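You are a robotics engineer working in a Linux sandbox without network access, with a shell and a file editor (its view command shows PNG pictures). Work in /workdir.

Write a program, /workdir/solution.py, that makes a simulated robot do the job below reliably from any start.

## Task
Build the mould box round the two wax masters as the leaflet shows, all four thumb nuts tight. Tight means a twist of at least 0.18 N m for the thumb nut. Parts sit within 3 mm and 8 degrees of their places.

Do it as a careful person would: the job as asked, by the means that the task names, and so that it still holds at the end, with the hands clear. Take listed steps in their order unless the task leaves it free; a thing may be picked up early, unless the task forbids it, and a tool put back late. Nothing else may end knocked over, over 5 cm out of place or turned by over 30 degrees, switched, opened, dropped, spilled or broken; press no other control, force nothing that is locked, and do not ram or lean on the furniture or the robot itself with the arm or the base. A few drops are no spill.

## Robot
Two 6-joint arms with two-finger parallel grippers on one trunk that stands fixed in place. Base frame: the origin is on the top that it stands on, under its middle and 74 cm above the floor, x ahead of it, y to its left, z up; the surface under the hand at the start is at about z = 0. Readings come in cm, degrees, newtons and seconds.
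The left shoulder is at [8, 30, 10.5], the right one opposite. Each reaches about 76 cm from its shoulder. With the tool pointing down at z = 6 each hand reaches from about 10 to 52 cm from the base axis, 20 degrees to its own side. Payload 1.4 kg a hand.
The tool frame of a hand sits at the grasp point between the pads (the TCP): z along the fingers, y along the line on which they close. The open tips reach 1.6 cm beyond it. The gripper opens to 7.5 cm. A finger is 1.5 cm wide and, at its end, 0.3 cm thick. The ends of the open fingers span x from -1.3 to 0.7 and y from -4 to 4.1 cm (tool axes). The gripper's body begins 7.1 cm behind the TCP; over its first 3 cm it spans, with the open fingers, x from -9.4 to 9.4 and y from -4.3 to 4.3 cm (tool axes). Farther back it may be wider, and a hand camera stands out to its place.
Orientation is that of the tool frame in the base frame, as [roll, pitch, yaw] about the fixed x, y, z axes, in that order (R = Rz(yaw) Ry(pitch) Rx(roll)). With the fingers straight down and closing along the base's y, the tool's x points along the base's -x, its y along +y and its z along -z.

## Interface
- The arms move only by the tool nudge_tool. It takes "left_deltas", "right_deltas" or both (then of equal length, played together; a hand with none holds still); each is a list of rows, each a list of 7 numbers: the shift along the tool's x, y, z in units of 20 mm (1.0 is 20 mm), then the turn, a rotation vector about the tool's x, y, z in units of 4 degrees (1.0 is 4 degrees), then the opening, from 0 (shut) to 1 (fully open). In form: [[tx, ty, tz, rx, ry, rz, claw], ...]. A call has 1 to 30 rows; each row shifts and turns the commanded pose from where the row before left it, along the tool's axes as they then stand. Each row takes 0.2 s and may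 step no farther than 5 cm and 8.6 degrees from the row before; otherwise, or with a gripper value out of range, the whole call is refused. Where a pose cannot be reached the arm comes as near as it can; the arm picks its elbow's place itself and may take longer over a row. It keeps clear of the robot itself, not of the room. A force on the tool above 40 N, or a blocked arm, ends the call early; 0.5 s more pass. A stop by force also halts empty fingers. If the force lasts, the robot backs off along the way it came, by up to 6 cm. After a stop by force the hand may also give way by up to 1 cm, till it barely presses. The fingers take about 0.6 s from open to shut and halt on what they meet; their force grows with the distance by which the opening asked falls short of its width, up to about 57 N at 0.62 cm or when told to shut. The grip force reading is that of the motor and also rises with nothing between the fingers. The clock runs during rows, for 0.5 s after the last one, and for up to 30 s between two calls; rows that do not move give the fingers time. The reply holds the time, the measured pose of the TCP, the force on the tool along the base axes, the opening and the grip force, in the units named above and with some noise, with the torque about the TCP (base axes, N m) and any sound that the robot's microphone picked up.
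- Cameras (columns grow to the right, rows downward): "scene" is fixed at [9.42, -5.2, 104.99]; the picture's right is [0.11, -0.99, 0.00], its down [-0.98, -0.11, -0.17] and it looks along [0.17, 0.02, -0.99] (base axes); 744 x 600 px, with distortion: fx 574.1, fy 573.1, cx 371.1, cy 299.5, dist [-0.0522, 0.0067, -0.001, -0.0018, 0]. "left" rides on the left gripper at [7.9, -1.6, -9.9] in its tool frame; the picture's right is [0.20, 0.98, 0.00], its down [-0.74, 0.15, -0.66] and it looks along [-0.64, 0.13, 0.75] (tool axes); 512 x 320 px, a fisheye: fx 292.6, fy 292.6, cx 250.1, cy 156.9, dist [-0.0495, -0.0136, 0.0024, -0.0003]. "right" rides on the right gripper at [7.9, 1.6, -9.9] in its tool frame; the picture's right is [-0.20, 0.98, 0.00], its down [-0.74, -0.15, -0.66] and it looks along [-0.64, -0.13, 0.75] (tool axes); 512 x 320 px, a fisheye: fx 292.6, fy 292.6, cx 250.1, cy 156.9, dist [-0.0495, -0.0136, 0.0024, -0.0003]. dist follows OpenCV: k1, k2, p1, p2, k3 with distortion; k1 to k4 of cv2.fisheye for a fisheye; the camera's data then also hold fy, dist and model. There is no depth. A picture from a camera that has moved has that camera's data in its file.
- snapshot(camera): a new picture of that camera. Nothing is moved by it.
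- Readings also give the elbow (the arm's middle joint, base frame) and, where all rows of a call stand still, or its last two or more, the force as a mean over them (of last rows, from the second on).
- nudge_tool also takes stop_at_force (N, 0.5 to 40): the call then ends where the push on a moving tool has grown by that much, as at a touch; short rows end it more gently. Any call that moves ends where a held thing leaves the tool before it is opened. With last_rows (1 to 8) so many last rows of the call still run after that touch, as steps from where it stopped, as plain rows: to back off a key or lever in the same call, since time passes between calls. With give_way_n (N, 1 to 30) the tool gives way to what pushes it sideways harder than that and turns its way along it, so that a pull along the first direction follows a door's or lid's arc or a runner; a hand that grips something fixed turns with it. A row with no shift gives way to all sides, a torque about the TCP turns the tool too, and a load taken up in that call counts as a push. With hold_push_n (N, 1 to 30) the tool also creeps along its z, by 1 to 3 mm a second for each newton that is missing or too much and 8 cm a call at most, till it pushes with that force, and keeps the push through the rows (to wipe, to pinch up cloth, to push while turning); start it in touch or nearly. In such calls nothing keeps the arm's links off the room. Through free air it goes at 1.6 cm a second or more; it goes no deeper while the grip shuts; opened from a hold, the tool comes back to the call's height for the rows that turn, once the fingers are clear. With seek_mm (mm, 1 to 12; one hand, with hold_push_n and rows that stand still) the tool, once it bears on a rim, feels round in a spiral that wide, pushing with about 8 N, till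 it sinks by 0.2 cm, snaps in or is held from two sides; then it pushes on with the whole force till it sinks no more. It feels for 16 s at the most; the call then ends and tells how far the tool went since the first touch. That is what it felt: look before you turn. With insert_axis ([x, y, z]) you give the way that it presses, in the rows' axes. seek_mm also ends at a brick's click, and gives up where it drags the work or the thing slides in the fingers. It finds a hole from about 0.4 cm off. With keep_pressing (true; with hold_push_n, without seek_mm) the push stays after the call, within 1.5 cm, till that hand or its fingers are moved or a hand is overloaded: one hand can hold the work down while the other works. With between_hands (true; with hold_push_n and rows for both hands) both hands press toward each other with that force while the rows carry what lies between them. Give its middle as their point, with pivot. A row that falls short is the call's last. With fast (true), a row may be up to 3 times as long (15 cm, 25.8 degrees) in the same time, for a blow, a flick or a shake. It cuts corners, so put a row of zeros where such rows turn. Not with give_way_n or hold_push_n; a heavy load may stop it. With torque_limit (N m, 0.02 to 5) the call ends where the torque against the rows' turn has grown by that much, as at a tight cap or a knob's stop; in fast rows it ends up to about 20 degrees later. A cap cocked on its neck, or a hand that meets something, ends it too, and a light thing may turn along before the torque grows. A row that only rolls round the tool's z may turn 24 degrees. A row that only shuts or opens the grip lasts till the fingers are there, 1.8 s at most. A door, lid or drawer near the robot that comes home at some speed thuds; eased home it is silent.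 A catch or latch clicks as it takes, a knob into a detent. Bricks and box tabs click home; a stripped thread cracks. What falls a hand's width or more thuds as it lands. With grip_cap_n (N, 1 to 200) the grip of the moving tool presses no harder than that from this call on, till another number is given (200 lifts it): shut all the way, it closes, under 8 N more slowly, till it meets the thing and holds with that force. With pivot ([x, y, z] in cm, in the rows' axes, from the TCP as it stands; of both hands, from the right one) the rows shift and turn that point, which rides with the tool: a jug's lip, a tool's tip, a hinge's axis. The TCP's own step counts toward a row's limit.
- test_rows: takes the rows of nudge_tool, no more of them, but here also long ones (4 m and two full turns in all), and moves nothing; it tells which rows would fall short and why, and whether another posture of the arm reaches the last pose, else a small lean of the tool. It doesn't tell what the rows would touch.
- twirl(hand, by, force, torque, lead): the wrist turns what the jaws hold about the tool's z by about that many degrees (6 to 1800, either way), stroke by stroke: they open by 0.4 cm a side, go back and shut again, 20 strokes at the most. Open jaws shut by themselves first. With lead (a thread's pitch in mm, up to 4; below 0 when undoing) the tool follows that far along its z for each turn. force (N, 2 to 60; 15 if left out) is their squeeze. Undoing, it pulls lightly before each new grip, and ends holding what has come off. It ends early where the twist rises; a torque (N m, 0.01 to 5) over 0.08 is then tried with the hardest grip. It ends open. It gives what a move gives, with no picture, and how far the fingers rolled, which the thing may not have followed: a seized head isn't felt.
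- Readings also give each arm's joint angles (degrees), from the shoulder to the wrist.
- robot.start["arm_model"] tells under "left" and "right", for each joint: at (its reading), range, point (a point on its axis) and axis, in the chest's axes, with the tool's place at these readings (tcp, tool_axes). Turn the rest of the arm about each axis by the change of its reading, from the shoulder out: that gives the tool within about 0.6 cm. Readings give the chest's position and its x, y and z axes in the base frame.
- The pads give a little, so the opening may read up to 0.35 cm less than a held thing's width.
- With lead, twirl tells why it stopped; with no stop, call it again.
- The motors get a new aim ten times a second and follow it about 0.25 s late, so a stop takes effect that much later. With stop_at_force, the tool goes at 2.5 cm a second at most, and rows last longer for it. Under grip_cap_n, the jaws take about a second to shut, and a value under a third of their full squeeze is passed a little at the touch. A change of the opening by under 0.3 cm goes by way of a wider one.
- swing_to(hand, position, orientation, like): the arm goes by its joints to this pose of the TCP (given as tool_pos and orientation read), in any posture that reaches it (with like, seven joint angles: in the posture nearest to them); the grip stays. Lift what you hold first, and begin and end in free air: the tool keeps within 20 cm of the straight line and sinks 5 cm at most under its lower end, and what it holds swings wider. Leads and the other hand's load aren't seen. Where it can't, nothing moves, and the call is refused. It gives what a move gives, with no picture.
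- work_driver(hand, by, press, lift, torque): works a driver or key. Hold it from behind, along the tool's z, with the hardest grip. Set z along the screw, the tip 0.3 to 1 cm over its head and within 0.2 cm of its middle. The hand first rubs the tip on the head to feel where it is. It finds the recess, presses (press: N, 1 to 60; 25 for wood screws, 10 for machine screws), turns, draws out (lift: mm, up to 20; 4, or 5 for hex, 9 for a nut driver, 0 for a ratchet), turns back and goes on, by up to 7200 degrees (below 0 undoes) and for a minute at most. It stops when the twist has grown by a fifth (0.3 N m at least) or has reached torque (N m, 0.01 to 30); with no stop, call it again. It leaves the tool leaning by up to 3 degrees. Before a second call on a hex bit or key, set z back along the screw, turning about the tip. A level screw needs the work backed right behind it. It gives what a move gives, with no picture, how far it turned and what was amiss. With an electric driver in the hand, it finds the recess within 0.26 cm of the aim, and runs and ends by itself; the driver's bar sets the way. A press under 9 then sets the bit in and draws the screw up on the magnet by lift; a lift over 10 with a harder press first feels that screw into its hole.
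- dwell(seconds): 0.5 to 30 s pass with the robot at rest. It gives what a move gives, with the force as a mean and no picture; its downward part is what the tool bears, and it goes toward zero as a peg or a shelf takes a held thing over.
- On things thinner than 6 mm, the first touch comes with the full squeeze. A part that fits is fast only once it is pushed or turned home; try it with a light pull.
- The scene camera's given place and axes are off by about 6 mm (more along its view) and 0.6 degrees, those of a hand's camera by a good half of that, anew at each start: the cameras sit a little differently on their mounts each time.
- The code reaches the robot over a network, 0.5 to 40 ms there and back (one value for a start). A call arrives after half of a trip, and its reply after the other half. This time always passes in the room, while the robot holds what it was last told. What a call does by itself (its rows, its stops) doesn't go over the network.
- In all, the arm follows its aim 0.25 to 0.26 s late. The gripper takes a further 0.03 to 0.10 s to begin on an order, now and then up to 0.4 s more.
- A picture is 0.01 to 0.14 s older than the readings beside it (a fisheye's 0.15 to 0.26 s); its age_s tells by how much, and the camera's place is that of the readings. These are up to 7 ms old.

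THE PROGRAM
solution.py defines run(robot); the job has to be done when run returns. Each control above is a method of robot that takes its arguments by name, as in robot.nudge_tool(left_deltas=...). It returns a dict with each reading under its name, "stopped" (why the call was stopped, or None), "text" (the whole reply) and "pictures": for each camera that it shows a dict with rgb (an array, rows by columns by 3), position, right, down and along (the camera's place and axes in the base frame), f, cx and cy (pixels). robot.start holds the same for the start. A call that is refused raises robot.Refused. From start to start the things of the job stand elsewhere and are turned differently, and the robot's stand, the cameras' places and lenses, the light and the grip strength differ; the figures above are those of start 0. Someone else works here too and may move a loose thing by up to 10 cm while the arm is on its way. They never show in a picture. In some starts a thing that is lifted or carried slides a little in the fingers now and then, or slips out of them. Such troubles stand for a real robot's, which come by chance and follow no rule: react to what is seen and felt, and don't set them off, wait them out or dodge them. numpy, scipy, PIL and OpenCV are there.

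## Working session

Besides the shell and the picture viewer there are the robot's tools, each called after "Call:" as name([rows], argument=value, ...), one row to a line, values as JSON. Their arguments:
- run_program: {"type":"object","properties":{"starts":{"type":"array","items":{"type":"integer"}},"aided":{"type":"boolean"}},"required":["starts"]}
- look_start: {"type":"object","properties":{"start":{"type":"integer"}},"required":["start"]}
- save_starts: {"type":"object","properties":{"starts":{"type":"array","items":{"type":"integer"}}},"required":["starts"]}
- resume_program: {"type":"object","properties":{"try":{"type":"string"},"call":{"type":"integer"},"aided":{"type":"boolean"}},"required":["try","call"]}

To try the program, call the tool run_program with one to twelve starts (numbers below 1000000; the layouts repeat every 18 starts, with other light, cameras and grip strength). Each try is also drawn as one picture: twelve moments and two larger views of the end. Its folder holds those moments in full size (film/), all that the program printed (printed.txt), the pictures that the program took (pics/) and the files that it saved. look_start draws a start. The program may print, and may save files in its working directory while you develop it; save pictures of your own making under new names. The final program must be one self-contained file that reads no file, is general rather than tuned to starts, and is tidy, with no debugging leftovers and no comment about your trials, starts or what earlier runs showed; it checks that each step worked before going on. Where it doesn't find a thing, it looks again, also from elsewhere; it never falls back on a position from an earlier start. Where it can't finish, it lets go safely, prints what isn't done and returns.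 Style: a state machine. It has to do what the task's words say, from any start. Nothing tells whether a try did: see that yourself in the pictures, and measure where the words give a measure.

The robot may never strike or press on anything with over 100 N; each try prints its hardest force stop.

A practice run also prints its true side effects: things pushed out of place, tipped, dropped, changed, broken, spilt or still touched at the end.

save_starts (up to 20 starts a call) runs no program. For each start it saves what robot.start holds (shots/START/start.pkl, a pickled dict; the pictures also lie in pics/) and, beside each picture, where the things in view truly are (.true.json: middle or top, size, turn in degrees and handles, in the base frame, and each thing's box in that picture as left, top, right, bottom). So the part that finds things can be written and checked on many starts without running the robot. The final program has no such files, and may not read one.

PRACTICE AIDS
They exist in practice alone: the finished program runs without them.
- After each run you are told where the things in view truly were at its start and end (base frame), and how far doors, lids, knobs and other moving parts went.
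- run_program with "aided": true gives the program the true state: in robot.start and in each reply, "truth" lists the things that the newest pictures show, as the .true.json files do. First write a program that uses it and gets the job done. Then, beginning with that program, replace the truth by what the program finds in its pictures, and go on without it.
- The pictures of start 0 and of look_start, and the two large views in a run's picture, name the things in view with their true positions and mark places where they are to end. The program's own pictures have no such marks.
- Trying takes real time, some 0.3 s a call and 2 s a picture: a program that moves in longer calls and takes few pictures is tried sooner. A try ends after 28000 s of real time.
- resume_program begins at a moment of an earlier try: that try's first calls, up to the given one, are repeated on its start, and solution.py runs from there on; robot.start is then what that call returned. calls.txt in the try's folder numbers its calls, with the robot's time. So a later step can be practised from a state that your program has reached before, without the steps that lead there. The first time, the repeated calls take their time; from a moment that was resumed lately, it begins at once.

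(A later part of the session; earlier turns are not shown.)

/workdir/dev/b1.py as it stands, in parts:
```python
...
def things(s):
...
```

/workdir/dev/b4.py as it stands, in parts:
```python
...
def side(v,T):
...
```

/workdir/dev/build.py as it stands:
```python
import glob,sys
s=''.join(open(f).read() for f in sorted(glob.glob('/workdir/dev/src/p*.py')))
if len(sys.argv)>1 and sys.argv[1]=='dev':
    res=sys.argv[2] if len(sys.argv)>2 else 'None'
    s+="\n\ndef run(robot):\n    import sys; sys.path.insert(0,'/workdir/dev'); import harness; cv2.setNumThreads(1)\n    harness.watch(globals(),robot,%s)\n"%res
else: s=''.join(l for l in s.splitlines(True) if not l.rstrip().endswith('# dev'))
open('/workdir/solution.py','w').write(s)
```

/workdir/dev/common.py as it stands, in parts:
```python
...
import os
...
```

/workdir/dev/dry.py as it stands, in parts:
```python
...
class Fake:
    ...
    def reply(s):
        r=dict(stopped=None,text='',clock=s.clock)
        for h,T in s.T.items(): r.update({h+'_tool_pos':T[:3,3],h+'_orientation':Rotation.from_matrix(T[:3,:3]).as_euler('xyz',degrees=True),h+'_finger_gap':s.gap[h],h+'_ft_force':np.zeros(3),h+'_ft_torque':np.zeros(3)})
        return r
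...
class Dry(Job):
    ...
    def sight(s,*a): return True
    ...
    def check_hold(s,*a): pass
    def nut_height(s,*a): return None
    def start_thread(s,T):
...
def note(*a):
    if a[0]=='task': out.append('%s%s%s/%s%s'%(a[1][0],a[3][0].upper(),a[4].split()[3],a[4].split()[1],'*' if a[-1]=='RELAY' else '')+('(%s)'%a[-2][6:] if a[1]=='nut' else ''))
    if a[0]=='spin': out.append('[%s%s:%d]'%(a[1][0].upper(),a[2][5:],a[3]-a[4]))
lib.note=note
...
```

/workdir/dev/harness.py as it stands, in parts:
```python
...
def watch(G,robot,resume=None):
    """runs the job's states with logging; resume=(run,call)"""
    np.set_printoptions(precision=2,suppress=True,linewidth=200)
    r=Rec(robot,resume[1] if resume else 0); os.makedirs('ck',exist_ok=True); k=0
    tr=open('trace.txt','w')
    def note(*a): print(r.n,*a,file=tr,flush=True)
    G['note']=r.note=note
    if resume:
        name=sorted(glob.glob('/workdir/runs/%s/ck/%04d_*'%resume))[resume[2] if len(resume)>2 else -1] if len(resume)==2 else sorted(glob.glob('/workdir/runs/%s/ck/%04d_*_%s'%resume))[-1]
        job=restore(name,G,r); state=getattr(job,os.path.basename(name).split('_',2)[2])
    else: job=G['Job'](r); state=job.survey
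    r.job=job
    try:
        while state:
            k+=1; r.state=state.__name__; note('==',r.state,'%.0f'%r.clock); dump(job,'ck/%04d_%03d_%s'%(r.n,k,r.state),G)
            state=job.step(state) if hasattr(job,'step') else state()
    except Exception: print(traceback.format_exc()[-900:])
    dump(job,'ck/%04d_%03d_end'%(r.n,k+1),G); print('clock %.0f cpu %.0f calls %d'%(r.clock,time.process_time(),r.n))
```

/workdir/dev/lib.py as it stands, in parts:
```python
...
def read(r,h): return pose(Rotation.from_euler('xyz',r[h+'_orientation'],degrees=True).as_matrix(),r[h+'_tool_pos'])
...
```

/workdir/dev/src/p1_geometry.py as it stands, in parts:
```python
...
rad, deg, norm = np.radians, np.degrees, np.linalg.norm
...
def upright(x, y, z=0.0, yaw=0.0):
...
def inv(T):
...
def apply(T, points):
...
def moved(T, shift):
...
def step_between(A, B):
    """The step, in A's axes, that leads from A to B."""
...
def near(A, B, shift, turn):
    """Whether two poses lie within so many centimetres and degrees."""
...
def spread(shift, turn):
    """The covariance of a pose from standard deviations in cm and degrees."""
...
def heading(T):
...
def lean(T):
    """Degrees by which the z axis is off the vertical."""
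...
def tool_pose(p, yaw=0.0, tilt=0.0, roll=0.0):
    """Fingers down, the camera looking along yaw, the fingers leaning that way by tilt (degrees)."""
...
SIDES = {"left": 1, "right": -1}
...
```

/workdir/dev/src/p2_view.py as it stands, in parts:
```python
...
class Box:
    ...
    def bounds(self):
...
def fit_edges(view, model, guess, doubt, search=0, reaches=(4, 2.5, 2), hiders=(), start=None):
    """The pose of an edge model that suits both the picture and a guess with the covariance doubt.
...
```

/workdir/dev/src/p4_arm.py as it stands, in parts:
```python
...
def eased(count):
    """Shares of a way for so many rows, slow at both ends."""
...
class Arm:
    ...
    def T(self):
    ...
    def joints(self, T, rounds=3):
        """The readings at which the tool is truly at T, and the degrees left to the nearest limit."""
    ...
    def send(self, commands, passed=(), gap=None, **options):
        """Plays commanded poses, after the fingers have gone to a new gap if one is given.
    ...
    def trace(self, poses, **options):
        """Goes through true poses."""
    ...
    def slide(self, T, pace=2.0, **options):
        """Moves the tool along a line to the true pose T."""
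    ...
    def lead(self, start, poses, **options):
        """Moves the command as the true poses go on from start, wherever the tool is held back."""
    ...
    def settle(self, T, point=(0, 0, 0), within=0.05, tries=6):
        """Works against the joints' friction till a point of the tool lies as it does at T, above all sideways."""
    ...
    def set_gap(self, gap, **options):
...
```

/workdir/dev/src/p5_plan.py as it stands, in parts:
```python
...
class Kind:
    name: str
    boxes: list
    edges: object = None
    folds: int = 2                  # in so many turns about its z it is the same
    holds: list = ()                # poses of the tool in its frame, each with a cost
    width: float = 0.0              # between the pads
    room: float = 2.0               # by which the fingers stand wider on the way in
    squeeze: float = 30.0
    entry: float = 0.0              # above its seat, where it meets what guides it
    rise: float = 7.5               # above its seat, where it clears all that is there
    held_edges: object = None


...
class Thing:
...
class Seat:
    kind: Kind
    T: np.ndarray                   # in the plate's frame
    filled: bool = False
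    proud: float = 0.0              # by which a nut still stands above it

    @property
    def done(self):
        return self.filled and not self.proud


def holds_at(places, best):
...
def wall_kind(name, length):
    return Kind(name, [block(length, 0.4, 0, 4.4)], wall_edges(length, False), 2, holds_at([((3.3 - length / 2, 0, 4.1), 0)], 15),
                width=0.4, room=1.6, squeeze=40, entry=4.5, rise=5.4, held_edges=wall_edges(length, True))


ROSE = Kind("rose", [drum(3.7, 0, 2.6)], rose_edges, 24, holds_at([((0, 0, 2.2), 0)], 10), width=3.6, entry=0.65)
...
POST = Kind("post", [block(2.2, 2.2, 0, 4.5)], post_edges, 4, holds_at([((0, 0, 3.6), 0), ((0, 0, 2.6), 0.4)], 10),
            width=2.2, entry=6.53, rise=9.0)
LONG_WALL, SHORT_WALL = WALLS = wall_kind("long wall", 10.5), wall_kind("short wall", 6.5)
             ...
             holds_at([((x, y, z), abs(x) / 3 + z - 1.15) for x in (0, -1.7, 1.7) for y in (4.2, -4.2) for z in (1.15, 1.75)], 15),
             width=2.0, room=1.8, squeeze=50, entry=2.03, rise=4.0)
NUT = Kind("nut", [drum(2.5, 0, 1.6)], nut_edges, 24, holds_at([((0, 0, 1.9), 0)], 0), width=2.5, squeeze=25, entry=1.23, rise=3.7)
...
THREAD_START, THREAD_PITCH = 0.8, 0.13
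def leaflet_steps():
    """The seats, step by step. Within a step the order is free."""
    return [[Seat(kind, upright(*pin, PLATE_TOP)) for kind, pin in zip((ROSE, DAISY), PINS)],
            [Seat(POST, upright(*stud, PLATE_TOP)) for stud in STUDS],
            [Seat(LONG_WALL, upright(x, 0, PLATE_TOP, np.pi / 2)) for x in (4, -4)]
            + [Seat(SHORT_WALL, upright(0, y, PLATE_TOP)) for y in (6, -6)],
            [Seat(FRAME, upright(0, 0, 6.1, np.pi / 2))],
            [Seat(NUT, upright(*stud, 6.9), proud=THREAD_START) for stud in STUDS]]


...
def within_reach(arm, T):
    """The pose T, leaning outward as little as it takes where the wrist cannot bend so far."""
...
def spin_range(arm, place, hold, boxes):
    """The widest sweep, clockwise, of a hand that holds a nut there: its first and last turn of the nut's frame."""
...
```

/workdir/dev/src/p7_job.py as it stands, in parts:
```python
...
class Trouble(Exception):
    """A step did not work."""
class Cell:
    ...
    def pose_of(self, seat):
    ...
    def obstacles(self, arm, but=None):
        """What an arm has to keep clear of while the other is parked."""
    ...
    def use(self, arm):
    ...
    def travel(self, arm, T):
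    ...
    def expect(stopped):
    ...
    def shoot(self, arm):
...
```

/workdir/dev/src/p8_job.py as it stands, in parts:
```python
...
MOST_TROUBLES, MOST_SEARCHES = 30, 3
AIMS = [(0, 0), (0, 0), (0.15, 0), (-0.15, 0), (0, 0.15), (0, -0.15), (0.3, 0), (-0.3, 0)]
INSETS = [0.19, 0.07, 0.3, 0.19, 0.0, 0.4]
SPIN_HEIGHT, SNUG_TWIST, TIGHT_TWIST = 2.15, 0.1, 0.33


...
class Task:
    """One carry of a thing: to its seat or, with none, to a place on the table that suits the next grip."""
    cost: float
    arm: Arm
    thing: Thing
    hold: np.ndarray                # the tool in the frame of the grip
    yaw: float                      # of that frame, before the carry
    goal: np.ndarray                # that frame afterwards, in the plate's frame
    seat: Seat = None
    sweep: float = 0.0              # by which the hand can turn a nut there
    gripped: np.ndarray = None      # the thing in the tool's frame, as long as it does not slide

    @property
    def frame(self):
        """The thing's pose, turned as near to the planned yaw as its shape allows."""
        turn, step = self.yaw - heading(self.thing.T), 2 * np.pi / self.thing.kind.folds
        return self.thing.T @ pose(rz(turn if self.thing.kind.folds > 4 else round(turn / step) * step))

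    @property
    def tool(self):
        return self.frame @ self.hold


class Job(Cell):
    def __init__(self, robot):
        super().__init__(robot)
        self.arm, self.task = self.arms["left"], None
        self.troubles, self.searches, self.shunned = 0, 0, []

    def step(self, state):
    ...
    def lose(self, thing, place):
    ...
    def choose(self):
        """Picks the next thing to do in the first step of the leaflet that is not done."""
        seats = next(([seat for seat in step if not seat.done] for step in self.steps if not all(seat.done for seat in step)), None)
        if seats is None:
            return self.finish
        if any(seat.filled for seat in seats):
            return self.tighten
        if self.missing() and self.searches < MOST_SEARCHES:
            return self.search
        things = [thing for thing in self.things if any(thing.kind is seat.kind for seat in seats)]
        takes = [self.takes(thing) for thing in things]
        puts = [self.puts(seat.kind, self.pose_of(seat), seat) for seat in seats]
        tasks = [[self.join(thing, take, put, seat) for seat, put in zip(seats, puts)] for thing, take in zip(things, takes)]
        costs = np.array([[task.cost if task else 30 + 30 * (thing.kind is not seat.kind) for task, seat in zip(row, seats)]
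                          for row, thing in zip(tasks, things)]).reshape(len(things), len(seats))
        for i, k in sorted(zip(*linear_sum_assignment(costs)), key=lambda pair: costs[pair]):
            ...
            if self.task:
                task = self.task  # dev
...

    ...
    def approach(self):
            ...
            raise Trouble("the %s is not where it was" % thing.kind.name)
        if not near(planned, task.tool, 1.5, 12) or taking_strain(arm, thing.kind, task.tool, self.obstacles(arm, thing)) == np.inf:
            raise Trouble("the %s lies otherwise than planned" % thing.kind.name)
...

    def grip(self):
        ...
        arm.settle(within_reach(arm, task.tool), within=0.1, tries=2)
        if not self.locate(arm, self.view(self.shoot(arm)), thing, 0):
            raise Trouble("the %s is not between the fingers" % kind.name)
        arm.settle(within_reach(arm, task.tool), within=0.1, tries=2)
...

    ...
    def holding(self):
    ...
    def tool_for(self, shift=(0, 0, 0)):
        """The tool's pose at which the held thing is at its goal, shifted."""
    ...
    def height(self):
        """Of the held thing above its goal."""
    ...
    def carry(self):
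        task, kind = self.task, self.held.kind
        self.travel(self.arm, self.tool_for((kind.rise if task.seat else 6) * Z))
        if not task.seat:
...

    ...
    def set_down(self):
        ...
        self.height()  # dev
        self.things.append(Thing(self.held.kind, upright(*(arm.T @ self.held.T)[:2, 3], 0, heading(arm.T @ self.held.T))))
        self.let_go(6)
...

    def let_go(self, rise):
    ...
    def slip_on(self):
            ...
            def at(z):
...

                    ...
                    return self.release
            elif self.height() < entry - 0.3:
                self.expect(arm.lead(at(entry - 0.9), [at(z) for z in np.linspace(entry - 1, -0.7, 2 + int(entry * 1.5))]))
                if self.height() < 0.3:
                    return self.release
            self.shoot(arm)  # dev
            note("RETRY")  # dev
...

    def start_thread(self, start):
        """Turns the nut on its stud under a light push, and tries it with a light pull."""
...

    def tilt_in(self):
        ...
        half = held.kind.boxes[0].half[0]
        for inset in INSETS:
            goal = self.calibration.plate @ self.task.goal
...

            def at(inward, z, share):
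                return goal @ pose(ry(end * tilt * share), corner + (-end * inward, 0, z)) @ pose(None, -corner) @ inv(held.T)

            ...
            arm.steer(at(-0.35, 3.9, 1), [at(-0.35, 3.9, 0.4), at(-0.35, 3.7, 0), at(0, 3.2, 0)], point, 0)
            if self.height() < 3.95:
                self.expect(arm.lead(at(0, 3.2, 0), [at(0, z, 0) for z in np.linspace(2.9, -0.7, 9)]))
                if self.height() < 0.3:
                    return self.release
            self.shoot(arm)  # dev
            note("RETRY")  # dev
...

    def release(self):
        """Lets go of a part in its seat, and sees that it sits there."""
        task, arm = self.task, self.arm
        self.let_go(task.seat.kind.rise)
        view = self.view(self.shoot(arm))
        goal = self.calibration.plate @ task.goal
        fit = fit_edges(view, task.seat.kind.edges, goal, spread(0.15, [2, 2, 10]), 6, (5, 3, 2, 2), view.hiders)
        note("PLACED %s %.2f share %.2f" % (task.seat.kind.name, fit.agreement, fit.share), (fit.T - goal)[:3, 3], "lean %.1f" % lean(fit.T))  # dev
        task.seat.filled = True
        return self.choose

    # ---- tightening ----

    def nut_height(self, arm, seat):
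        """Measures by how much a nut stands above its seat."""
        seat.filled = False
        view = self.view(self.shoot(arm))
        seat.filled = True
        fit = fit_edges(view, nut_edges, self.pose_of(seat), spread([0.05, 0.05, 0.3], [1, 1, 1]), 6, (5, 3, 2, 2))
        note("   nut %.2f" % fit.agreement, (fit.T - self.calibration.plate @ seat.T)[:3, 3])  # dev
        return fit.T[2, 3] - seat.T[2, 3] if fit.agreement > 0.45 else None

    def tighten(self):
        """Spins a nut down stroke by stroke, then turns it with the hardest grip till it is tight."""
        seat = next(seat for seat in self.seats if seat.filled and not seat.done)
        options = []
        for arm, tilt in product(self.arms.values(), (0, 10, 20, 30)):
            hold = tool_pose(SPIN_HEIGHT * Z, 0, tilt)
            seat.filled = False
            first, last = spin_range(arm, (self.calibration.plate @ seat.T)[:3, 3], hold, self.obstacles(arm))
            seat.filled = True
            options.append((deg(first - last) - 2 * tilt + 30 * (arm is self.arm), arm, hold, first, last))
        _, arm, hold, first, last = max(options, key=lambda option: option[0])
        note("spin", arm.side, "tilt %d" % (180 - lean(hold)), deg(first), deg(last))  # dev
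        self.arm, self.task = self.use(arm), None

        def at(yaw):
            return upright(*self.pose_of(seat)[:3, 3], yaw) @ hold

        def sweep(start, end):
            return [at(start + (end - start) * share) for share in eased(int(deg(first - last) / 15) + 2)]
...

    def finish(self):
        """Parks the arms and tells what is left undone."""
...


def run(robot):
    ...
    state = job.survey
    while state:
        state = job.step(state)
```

```bash
cd /workdir/dev; python3 - <<'EOF'
p='src/p5_plan.py'; s=open(p).read()
s=s.replace('''    rise: float = 7.5               # above its seat, where it clears all that is there
''','''    caught: float = 0.3             # above its seat, from where it can only slide into it
    rise: float = 7.5               # above its seat, where it clears all that is there
''')
s=s.replace("entry=4.5, rise=5.4,","entry=4.5, caught=2.8, rise=5.4,").replace("entry=6.53, rise=9.0","entry=6.53, caught=2.8, rise=9.0").replace("entry=2.03, rise=4.0","entry=2.03, caught=1.1, rise=4.0")
s=s.replace('''    proud: float = 0.0              # by which a nut still stands above it

    @property
    def done(self):
        return self.filled and not self.proud
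''','''    proud: float = 0.0              # by which a nut still stands above it
    loose: bool = False             # a nut that is not known to be tight

    @property
    def done(self):
        return self.filled and not self.loose
''').replace("proud=THREAD_START) for stud","proud=THREAD_START, loose=True) for stud")
open(p,'w').write(s)

p='src/p8_job.py'; s=open(p).read()
s=s.replace('''AIMS = [(0, 0), (0, 0), (0.15, 0), (-0.15, 0), (0, 0.15), (0, -0.15), (0.3, 0), (-0.3, 0)]
INSETS = [0.19, 0.07, 0.3, 0.19, 0.0, 0.4]
SPIN_HEIGHT, SNUG_TWIST, TIGHT_TWIST = 2.15, 0.1, 0.33
''','''AIMS = [(0, 0), (0, 0), (0.17, 0), (-0.17, 0), (0, 0.17), (0, -0.17), (0.33, 0), (-0.33, 0)]
WALL_AIMS = [(0.1, 0), (0, 0), (0.2, 0), (0.08, 0.12), (0.08, -0.12), (-0.15, 0), (0.35, 0)]
SPIN_HEIGHT, SPIN_GAP, SNUG_TWIST, TIGHT_TWIST = 2.1, NUT.width + 1.4, 0.1, 0.33
''')
s=s.replace('''    gripped: np.ndarray = None      # the thing in the tool's frame, as long as it does not slide
''','''    gripped: np.ndarray = None      # the thing in the tool's frame, as long as it does not slide
    failures: int = 0
''')
s=s.replace('''        self.troubles, self.searches, self.shunned = 0, 0, []
''','''        self.troubles, self.searches, self.shunned, self.retried = 0, 0, [], False
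''')
s=s.replace('''        if seats is None:
            return self.finish
        if any(seat.filled for seat in seats):
            return self.tighten
''','''        if seats is None:
            return self.finish if self.retried else self.doubt_nuts
        if any(seat.filled for seat in seats):
            return self.reach_nut
''')
s=s.replace('''        if not near(planned, task.tool, 1.5, 12) or taking''','''        if not near(planned, task.tool, 2.5, 15) or taking''')
s=s.replace("thing, 0):\n            raise Trouble(\"the %s is not between","thing, 10):\n            raise Trouble(\"the %s is not between")
s=s.replace('''            elif self.height() < entry - 0.3:
                self.expect(arm.lead(at(entry - 0.9), [at(z) for z in np.linspace(entry - 1, -0.7, 2 + int(entry * 1.5))]))
                if self.height() < 0.3:
                    return self.release
''','''            elif self.height() < entry - 0.3 and self.push_home(at, entry - 0.9):
                return self.release
''')
s=s.replace('''    def start_thread(self, start):''','''    def push_home(self, at, start):
        """Lowers a part that has entered its guides, through the poses at(height); harder if it sticks."""
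        arm = self.arm
        self.expect(arm.lead(at(start), [at(z) for z in np.linspace(start - 0.2, -0.7, 3 + int(abs(start) * 1.5))]))
        if 0.2 < self.height() < self.held.kind.caught:
            self.expect(arm.lead(at(-0.7), [at(z) for z in (-1.3, -1.9, -1.9, -1.3, -0.5)]))
        return self.height() < self.held.kind.caught

    def start_thread(self, start):''')
s=s.replace("for inset in INSETS:","for inset, aside in WALL_AIMS:")
s=s.replace('''corner + (-end * inward, 0, z))''','''corner + (-end * inward, aside * share, z))''')
s=s.replace('''            if self.height() < 3.95:
                self.expect(arm.lead(at(0, 3.2, 0), [at(0, z, 0) for z in np.linspace(2.9, -0.7, 9)]))
                if self.height() < 0.3:
                    return self.release
''','''            if self.height() < 4.15 and self.push_home(lambda z: at(0, z, 0), 3.2):
                return self.release
''')
old=s[s.index('    def release(self):'):s.index('    def finish(self):')]
new='''    def release(self):
        if not self.holding():
            raise Trouble("the %s has left the fingers" % self.held.kind.name)
        self.let_go(self.held.kind.rise)
        return self.inspect

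    def inspect(self):
        """Sees that a part sits in its seat. A wall's height shows only from the side."""
        task, arm, kind = self.task, self.arm, self.task.seat.kind
        if kind in WALLS:
            aside = [moved(arm.T, by * SIDES[arm.side] * arm.T[:3, 1]) for by in (-3.5, 6.5)]
            self.expect(arm.slide(max(aside, key=lambda T: min(arm.joints(T)[1], 3))))
        shot = self.shoot(arm)
        self.sight(arm, shot)
        view, goal = self.view(shot), self.calibration.plate @ task.goal
        doubt = spread([0.1, 0.06, 0.3], [1, 2, 1]) if kind in WALLS else spread([0.12, 0.12, 0.2], [1.5, 1.5, 10 if kind is ROSE else 2])
        fit = max((fit_edges(view, kind.edges, moved(goal, z * Z), doubt, 0, (6, 4, 3, 2, 2), view.hiders)
                   for z in np.arange(0, kind.caught + 1, 0.5)), key=lambda fit: fit.agreement - 0.05 * (fit.T - goal)[2, 3])
        note("PLACED %s %.2f share %.2f" % (kind.name, fit.agreement, fit.share), (fit.T - goal)[:3, 3], "lean %.1f" % lean(fit.T))  # dev
        if fit.agreement < 0.4:
            self.lose(task.thing, goal[:3, 3])
            raise Trouble("the %s is not in its seat" % kind.name)
        if (fit.T - goal)[2, 3] > 0.45 and kind is not NUT:
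            task.failures += 1
            if task.failures < 4:
                self.press_down(fit.T)
                return self.inspect
            print("The %s does not sink into its seat." % kind.name)
            return self.finish
        task.seat.filled = True
        return self.choose

    def press_down(self, T):
        """Pushes on a part at T with the tips of the fingers, on both sides of a post's stud."""
        arm, task, kind = self.arm, self.task, self.task.seat.kind
        tool = T @ inv(task.gripped)
        top = np.r_[tool[:2, 3], max(box.at(T).bounds[1][2] for box in kind.boxes)]
        tool = moved(tool, top - apply(tool, 1.6 * Z))
        arm.set_gap(1.2 if kind is POST else 0.1)
        self.expect(arm.slide(moved(tool, (arm.T - tool)[2, 3] * Z)))
        above = arm.T
        self.expect(arm.slide(moved(tool, 0.5 * Z)))
        arm.lead(arm.T, [moved(tool, z * Z) for z in np.linspace(0, task.goal[2, 3] - T[2, 3] - 1.2, 8)])
        self.expect(arm.slide(above))
        arm.set_gap(kind.width + 0.9)

    # ---- tightening ----

    def reach_nut(self):
        """Sets the open fingers round a loose nut, with the hand and lean that can turn it farthest."""
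        seat = min((seat for seat in self.seats if seat.filled and seat.loose), key=lambda seat: norm(self.pose_of(seat)[:3, 3] - self.arm.T[:3, 3]))
        nut, tasks = Thing(NUT, self.pose_of(seat)), []
        seat.filled = False
        for arm, tilt in product(self.arms.values(), (0, 10, 20, 30)):
            hold = tool_pose(SPIN_HEIGHT * Z, 0, tilt)
            first, last = spin_range(arm, (self.calibration.plate @ seat.T)[:3, 3], hold, self.obstacles(arm))
            sweep = min(first - last, 2 * np.pi if seat.proud else 2.0)
            tasks.append(Task(2 * tilt + 30 * (arm is not self.arm) - deg(sweep), arm, nut, hold, (first + last + sweep) / 2, seat.T, seat, sweep))
        seat.filled = True
        task = self.task = min(tasks, key=lambda task: task.cost)
        note("spin", task.arm.side, "tilt %d" % (180 - lean(task.hold)), deg(task.yaw), deg(task.sweep))  # dev
        arm = self.arm = self.use(task.arm)
        arm.set_gap(SPIN_GAP)
        self.travel(arm, moved(self.round_nut(0), 3 * Z))
        self.sight(arm, self.shoot(arm))
        self.expect(arm.slide(self.round_nut(0)))
        arm.settle(self.round_nut(0), within=0.1, tries=2)
        return self.spin if seat.proud else self.tighten

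    def round_nut(self, turn):
        """The tool's pose at the nut, so far into its clockwise sweep."""
        return upright(*self.pose_of(self.task.seat)[:3, 3], self.task.yaw - turn) @ self.task.hold

    def turn_to(self, turn, pace=15, **options):
        """Sweeps the hand round the nut at pace degrees a row. Returns why it was stopped, or None."""
        middle = self.task.sweep / 2
        now = middle - heading(inv(self.round_nut(middle) @ inv(self.task.hold)) @ self.arm.T @ inv(self.task.hold))
        shares = eased(int(deg(abs(turn - now)) / pace) + 2)
        return self.arm.trace([self.round_nut(now + (turn - now) * share) for share in shares], fast=True, **options)

    def measure_nut(self):
        """Corrects by how much the nut stands above its seat."""
        seat = self.task.seat
        seat.filled = False
        view = self.view(self.shoot(self.arm))
        seat.filled = True
        fit = fit_edges(view, nut_edges, self.pose_of(seat), spread([0.05, 0.05, 0.3], [1, 1, 1]), 6, (5, 3, 2, 2))
        note("   nut %.2f" % fit.agreement, (fit.T - self.calibration.plate @ seat.T)[:3, 3])  # dev
        if fit.agreement > 0.45:
            seat.proud = max(0.0, (seat.proud + fit.T[2, 3] - seat.T[2, 3]) / 2)

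    def spin(self):
        """Runs the nut down stroke by stroke, with a light grip, till the twist begins to rise."""
        task, arm, seat = self.task, self.arm, self.task.seat
        twists = []
        for _ in range(int(1.6 * THREAD_START / THREAD_PITCH * 2 * np.pi / task.sweep) + 2):
            stopped = self.turn_to(task.sweep, 15 if seat.proud > 0.2 else 8, free=False, gap=0, grip_cap_n=NUT.squeeze, torque_limit=SNUG_TWIST)
            twists.append(arm.twist)
            note("   stroke", arm.twist, "gap", arm.gap, arm.T[:3, 3] - self.round_nut(0)[:3, 3], arm.reply[arm.side + "_ft_force"], arm.reply["clock"])  # dev
            if abs(arm.gap - NUT.width) > 0.4:
                raise Trouble("the fingers came off the nut")
            seat.proud = max(0.0, seat.proud - (0 if stopped else THREAD_PITCH * task.sweep / (2 * np.pi)))
            self.expect(self.turn_to(0, gap=SPIN_GAP))
            self.measure_nut()
            if seat.proud < 0.25 and (stopped or abs(twists[-1] - np.median(twists)) > SNUG_TWIST):
                return self.tighten
        raise Trouble("the nut does not run down")

    def tighten(self):
        """Turns the nut with the hardest grip, a little at a time, till its twist is well over what is asked."""
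        task, arm, seat = self.task, self.arm, self.task.seat
        start, frees = max(0.2, task.sweep / 2 - 0.5), []
        self.expect(self.turn_to(start - 0.18))
        for turn in (start - 0.12, start - 0.06, start):
            self.expect(arm.trace([self.round_nut(turn)], free=False))
            frees.append(arm.twist)
        arm.send([arm.command] * 4, gap=0, grip_cap_n=200)
        twists = [0.0]
        for turn in np.arange(start, task.sweep, rad(4))[1:20]:
            self.expect(arm.trace([self.round_nut(turn)], free=False))
            twists.append(arm.twist - np.mean(frees))
            note("   tighten %.0f %.2f" % (deg(turn - start), twists[-1]), frees, "turned %.1f" % deg(step_between(self.round_nut(start), arm.T)[5]), arm.gap)  # dev
            if twists[-1] > TIGHT_TWIST or abs(arm.gap - NUT.width) > 0.4:
                break
        gripped = abs(arm.gap - NUT.width) < 0.4
        arm.set_gap(SPIN_GAP)
        if not gripped:
            raise Trouble("the fingers came off the nut")
        if twists[-1] < TIGHT_TWIST:
            task.failures += 1
            if task.failures > 8:
                raise Trouble("the nut does not get tight")
            self.expect(self.turn_to(0))
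            return self.spin if twists[-1] < SNUG_TWIST else self.tighten
        seat.proud, seat.loose = 0.0, False
        self.measure_nut()  # dev
        seat.proud = 0.0  # dev
        self.expect(arm.slide(moved(arm.T, 3 * Z)))
        return self.choose

    def doubt_nuts(self):
        """Has the earlier nuts tried again, since a later one may have drawn the frame down."""
        for seat in self.steps[-1]:
            seat.loose = seat is not self.task.seat
        self.retried = True
        return self.choose

    # ---- when a step has not worked ----

    def recover(self):
        """Brings the hand up into free air, and goes on from what it then holds."""
        arm, task = self.arm, self.task
        self.shoot(arm)  # dev
        if not self.plate_known:
            return self.survey
        if self.held and not self.holding():
            self.lose(task.thing, arm.T[:3, 3])
        elif task and task.thing in self.things:
            self.shunned.append((arm.side, task.tool))
        if not self.held and arm.claw == 0:
            arm.set_gap(SPIN_GAP)
        if arm.T[2, 3] < 14:
            arm.slide(within_reach(arm, moved(arm.T, min(6, 14 - arm.T[2, 3]) * Z)))
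        if not self.held:
            return self.choose
        task.failures += 1
        if task.seat and task.failures > 1 and self.held.kind not in WALLS:
            task.goal, task.seat = inv(self.calibration.plate) @ task.thing.T, None
        return self.carry

'''
s=s.replace(old,new)
s=s.replace('''        self.things.append(Thing(self.held.kind, upright(*(arm.T @ self.held.T)[:2, 3], 0, heading(arm.T @ self.held.T))))''','''        T = arm.T @ self.held.T
        self.things.append(Thing(self.held.kind, upright(*T[:2, 3], self.task.goal[2, 3], heading(T))))''')
s=s.replace("self.travel(self.arm, self.tool_for((kind.rise if task.seat else 6) * Z))","self.travel(self.arm, self.tool_for(kind.rise * Z) if task.seat else within_reach(self.arm, self.tool_for(6 * Z)))")
open(p,'w').write(s)

p='harness.py'; s=open(p).read()
s=s.replace("    G['note']=r.note=note\n","""    G['note']=r.note=note
    import builtins; shown=[0]
    def few(*a):
        shown[0]+=1
        if shown[0]<=5 or str(a[0]).startswith(('Not done','The mould')): builtins.print(*a)
    G['print']=few
""").replace("        while state:\n","        while state and r.clock<2000 and job.troubles<9:\n")
open(p,'w').write(s)
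EOF
sed -i 's/    def nut_height(s,\*a): return None/    def measure_nut(s,*a): pass\n    def inspect(s): s.task.seat.filled=True; return s.choose/' dry.py
python3 - <<'EOF'
p='/workdir/dev/dry.py'; s=open(p).read()
s=s.replace("h+'_ft_torque':np.zeros(3)","h+'_ft_torque':np.array([0,0,.5*(s.gap[h]<3 and s.state=='tighten')])").replace("r=dict(stopped=None,","r=dict(stopped='torque' if s.state=='spin' and s.gap[s.job.arm.side]<3 and s.job.task.seat.proud<.01 else None,").replace("a[3]-a[4]","a[4]").replace("s.n=0;","s.n=0; s.state='';")
open(p,'w').write(s)
EOF
python3 dry.py 0 15
```

```text
The mould box is built and its nuts are tight.
0 rL10/2.4 dL19/3.0 pL10/2.0 pR10/2.1 pR19/2.1 pL19/2.5 lR10/2.8 lR19/2.6 sR10/2.6 sR10/2.7 fL19/2.6 nR0/2.7(239) [R0:239] nL10/3.1(200) [L10:200] nL19/3.6(140) [L19:140] nR38/4.7(160) [R0:239] [R0:114] [R10:114] [R10:99] | 1004s 436 calls 82 pics cpu 61
The mould box is built and its nuts are tight.
15 rL10/2.3 dL10/2.6 pL10/1.9 pL10/2.2 pR10/2.3 pR19/2.2 lR19/2.6 sR19/2.8 sR19/3.0 lR30/3.7 fR19/2.3 nL0/2.3(239) [L0:239] nL10/2.8(180) [L10:180] nL19/3.6(140) [R0:239] nR19/3.8(160) [R10:180] [R0:114] [R10:114] [L10:114] | 994s 431 calls 82 pics cpu 64
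```

```bash
cd /workdir/dev; ls; ls src; wc -l src/*; python3 build.py dev; wc -l ../solution.py
```

```text
__pycache__
a1.py
a2.py
a3.py
a4.py
a5.py
a6.py
a7.py
a8.py
a9.py
b1.py
b2.py
b3.py
b4.py
b5.py
b6.py
b7.py
b8.py
build.py
c1.py
c2.py
c3.py
c4.py
c5.py
c6.py
cal.pkl
common.py
d1.py
d2.py
d3.py
d4.py
d5.py
d6.py
d7.py
d8.py
d9.py
dry.py
e1.py
e2.py
e3.py
exp.py
f1.py
f2.py
f3.py
f4.py
f5.py
f6.py
harness.py
k0.py
kin.py
lib.py
o1.txt
o2.txt
p0.py
rec.py
src
vis0.py
xlib.py
p1_geometry.py
p2_view.py
p3_models.py
p4_arm.py
p5_plan.py
p6_find.py
p7_job.py
p8_job.py
  173 src/p1_geometry.py
  241 src/p2_view.py
  158 src/p3_models.py
  285 src/p4_arm.py
  218 src/p5_plan.py
  154 src/p6_find.py
  181 src/p7_job.py
  597 src/p8_job.py
 2007 total
2012 ../solution.py
```

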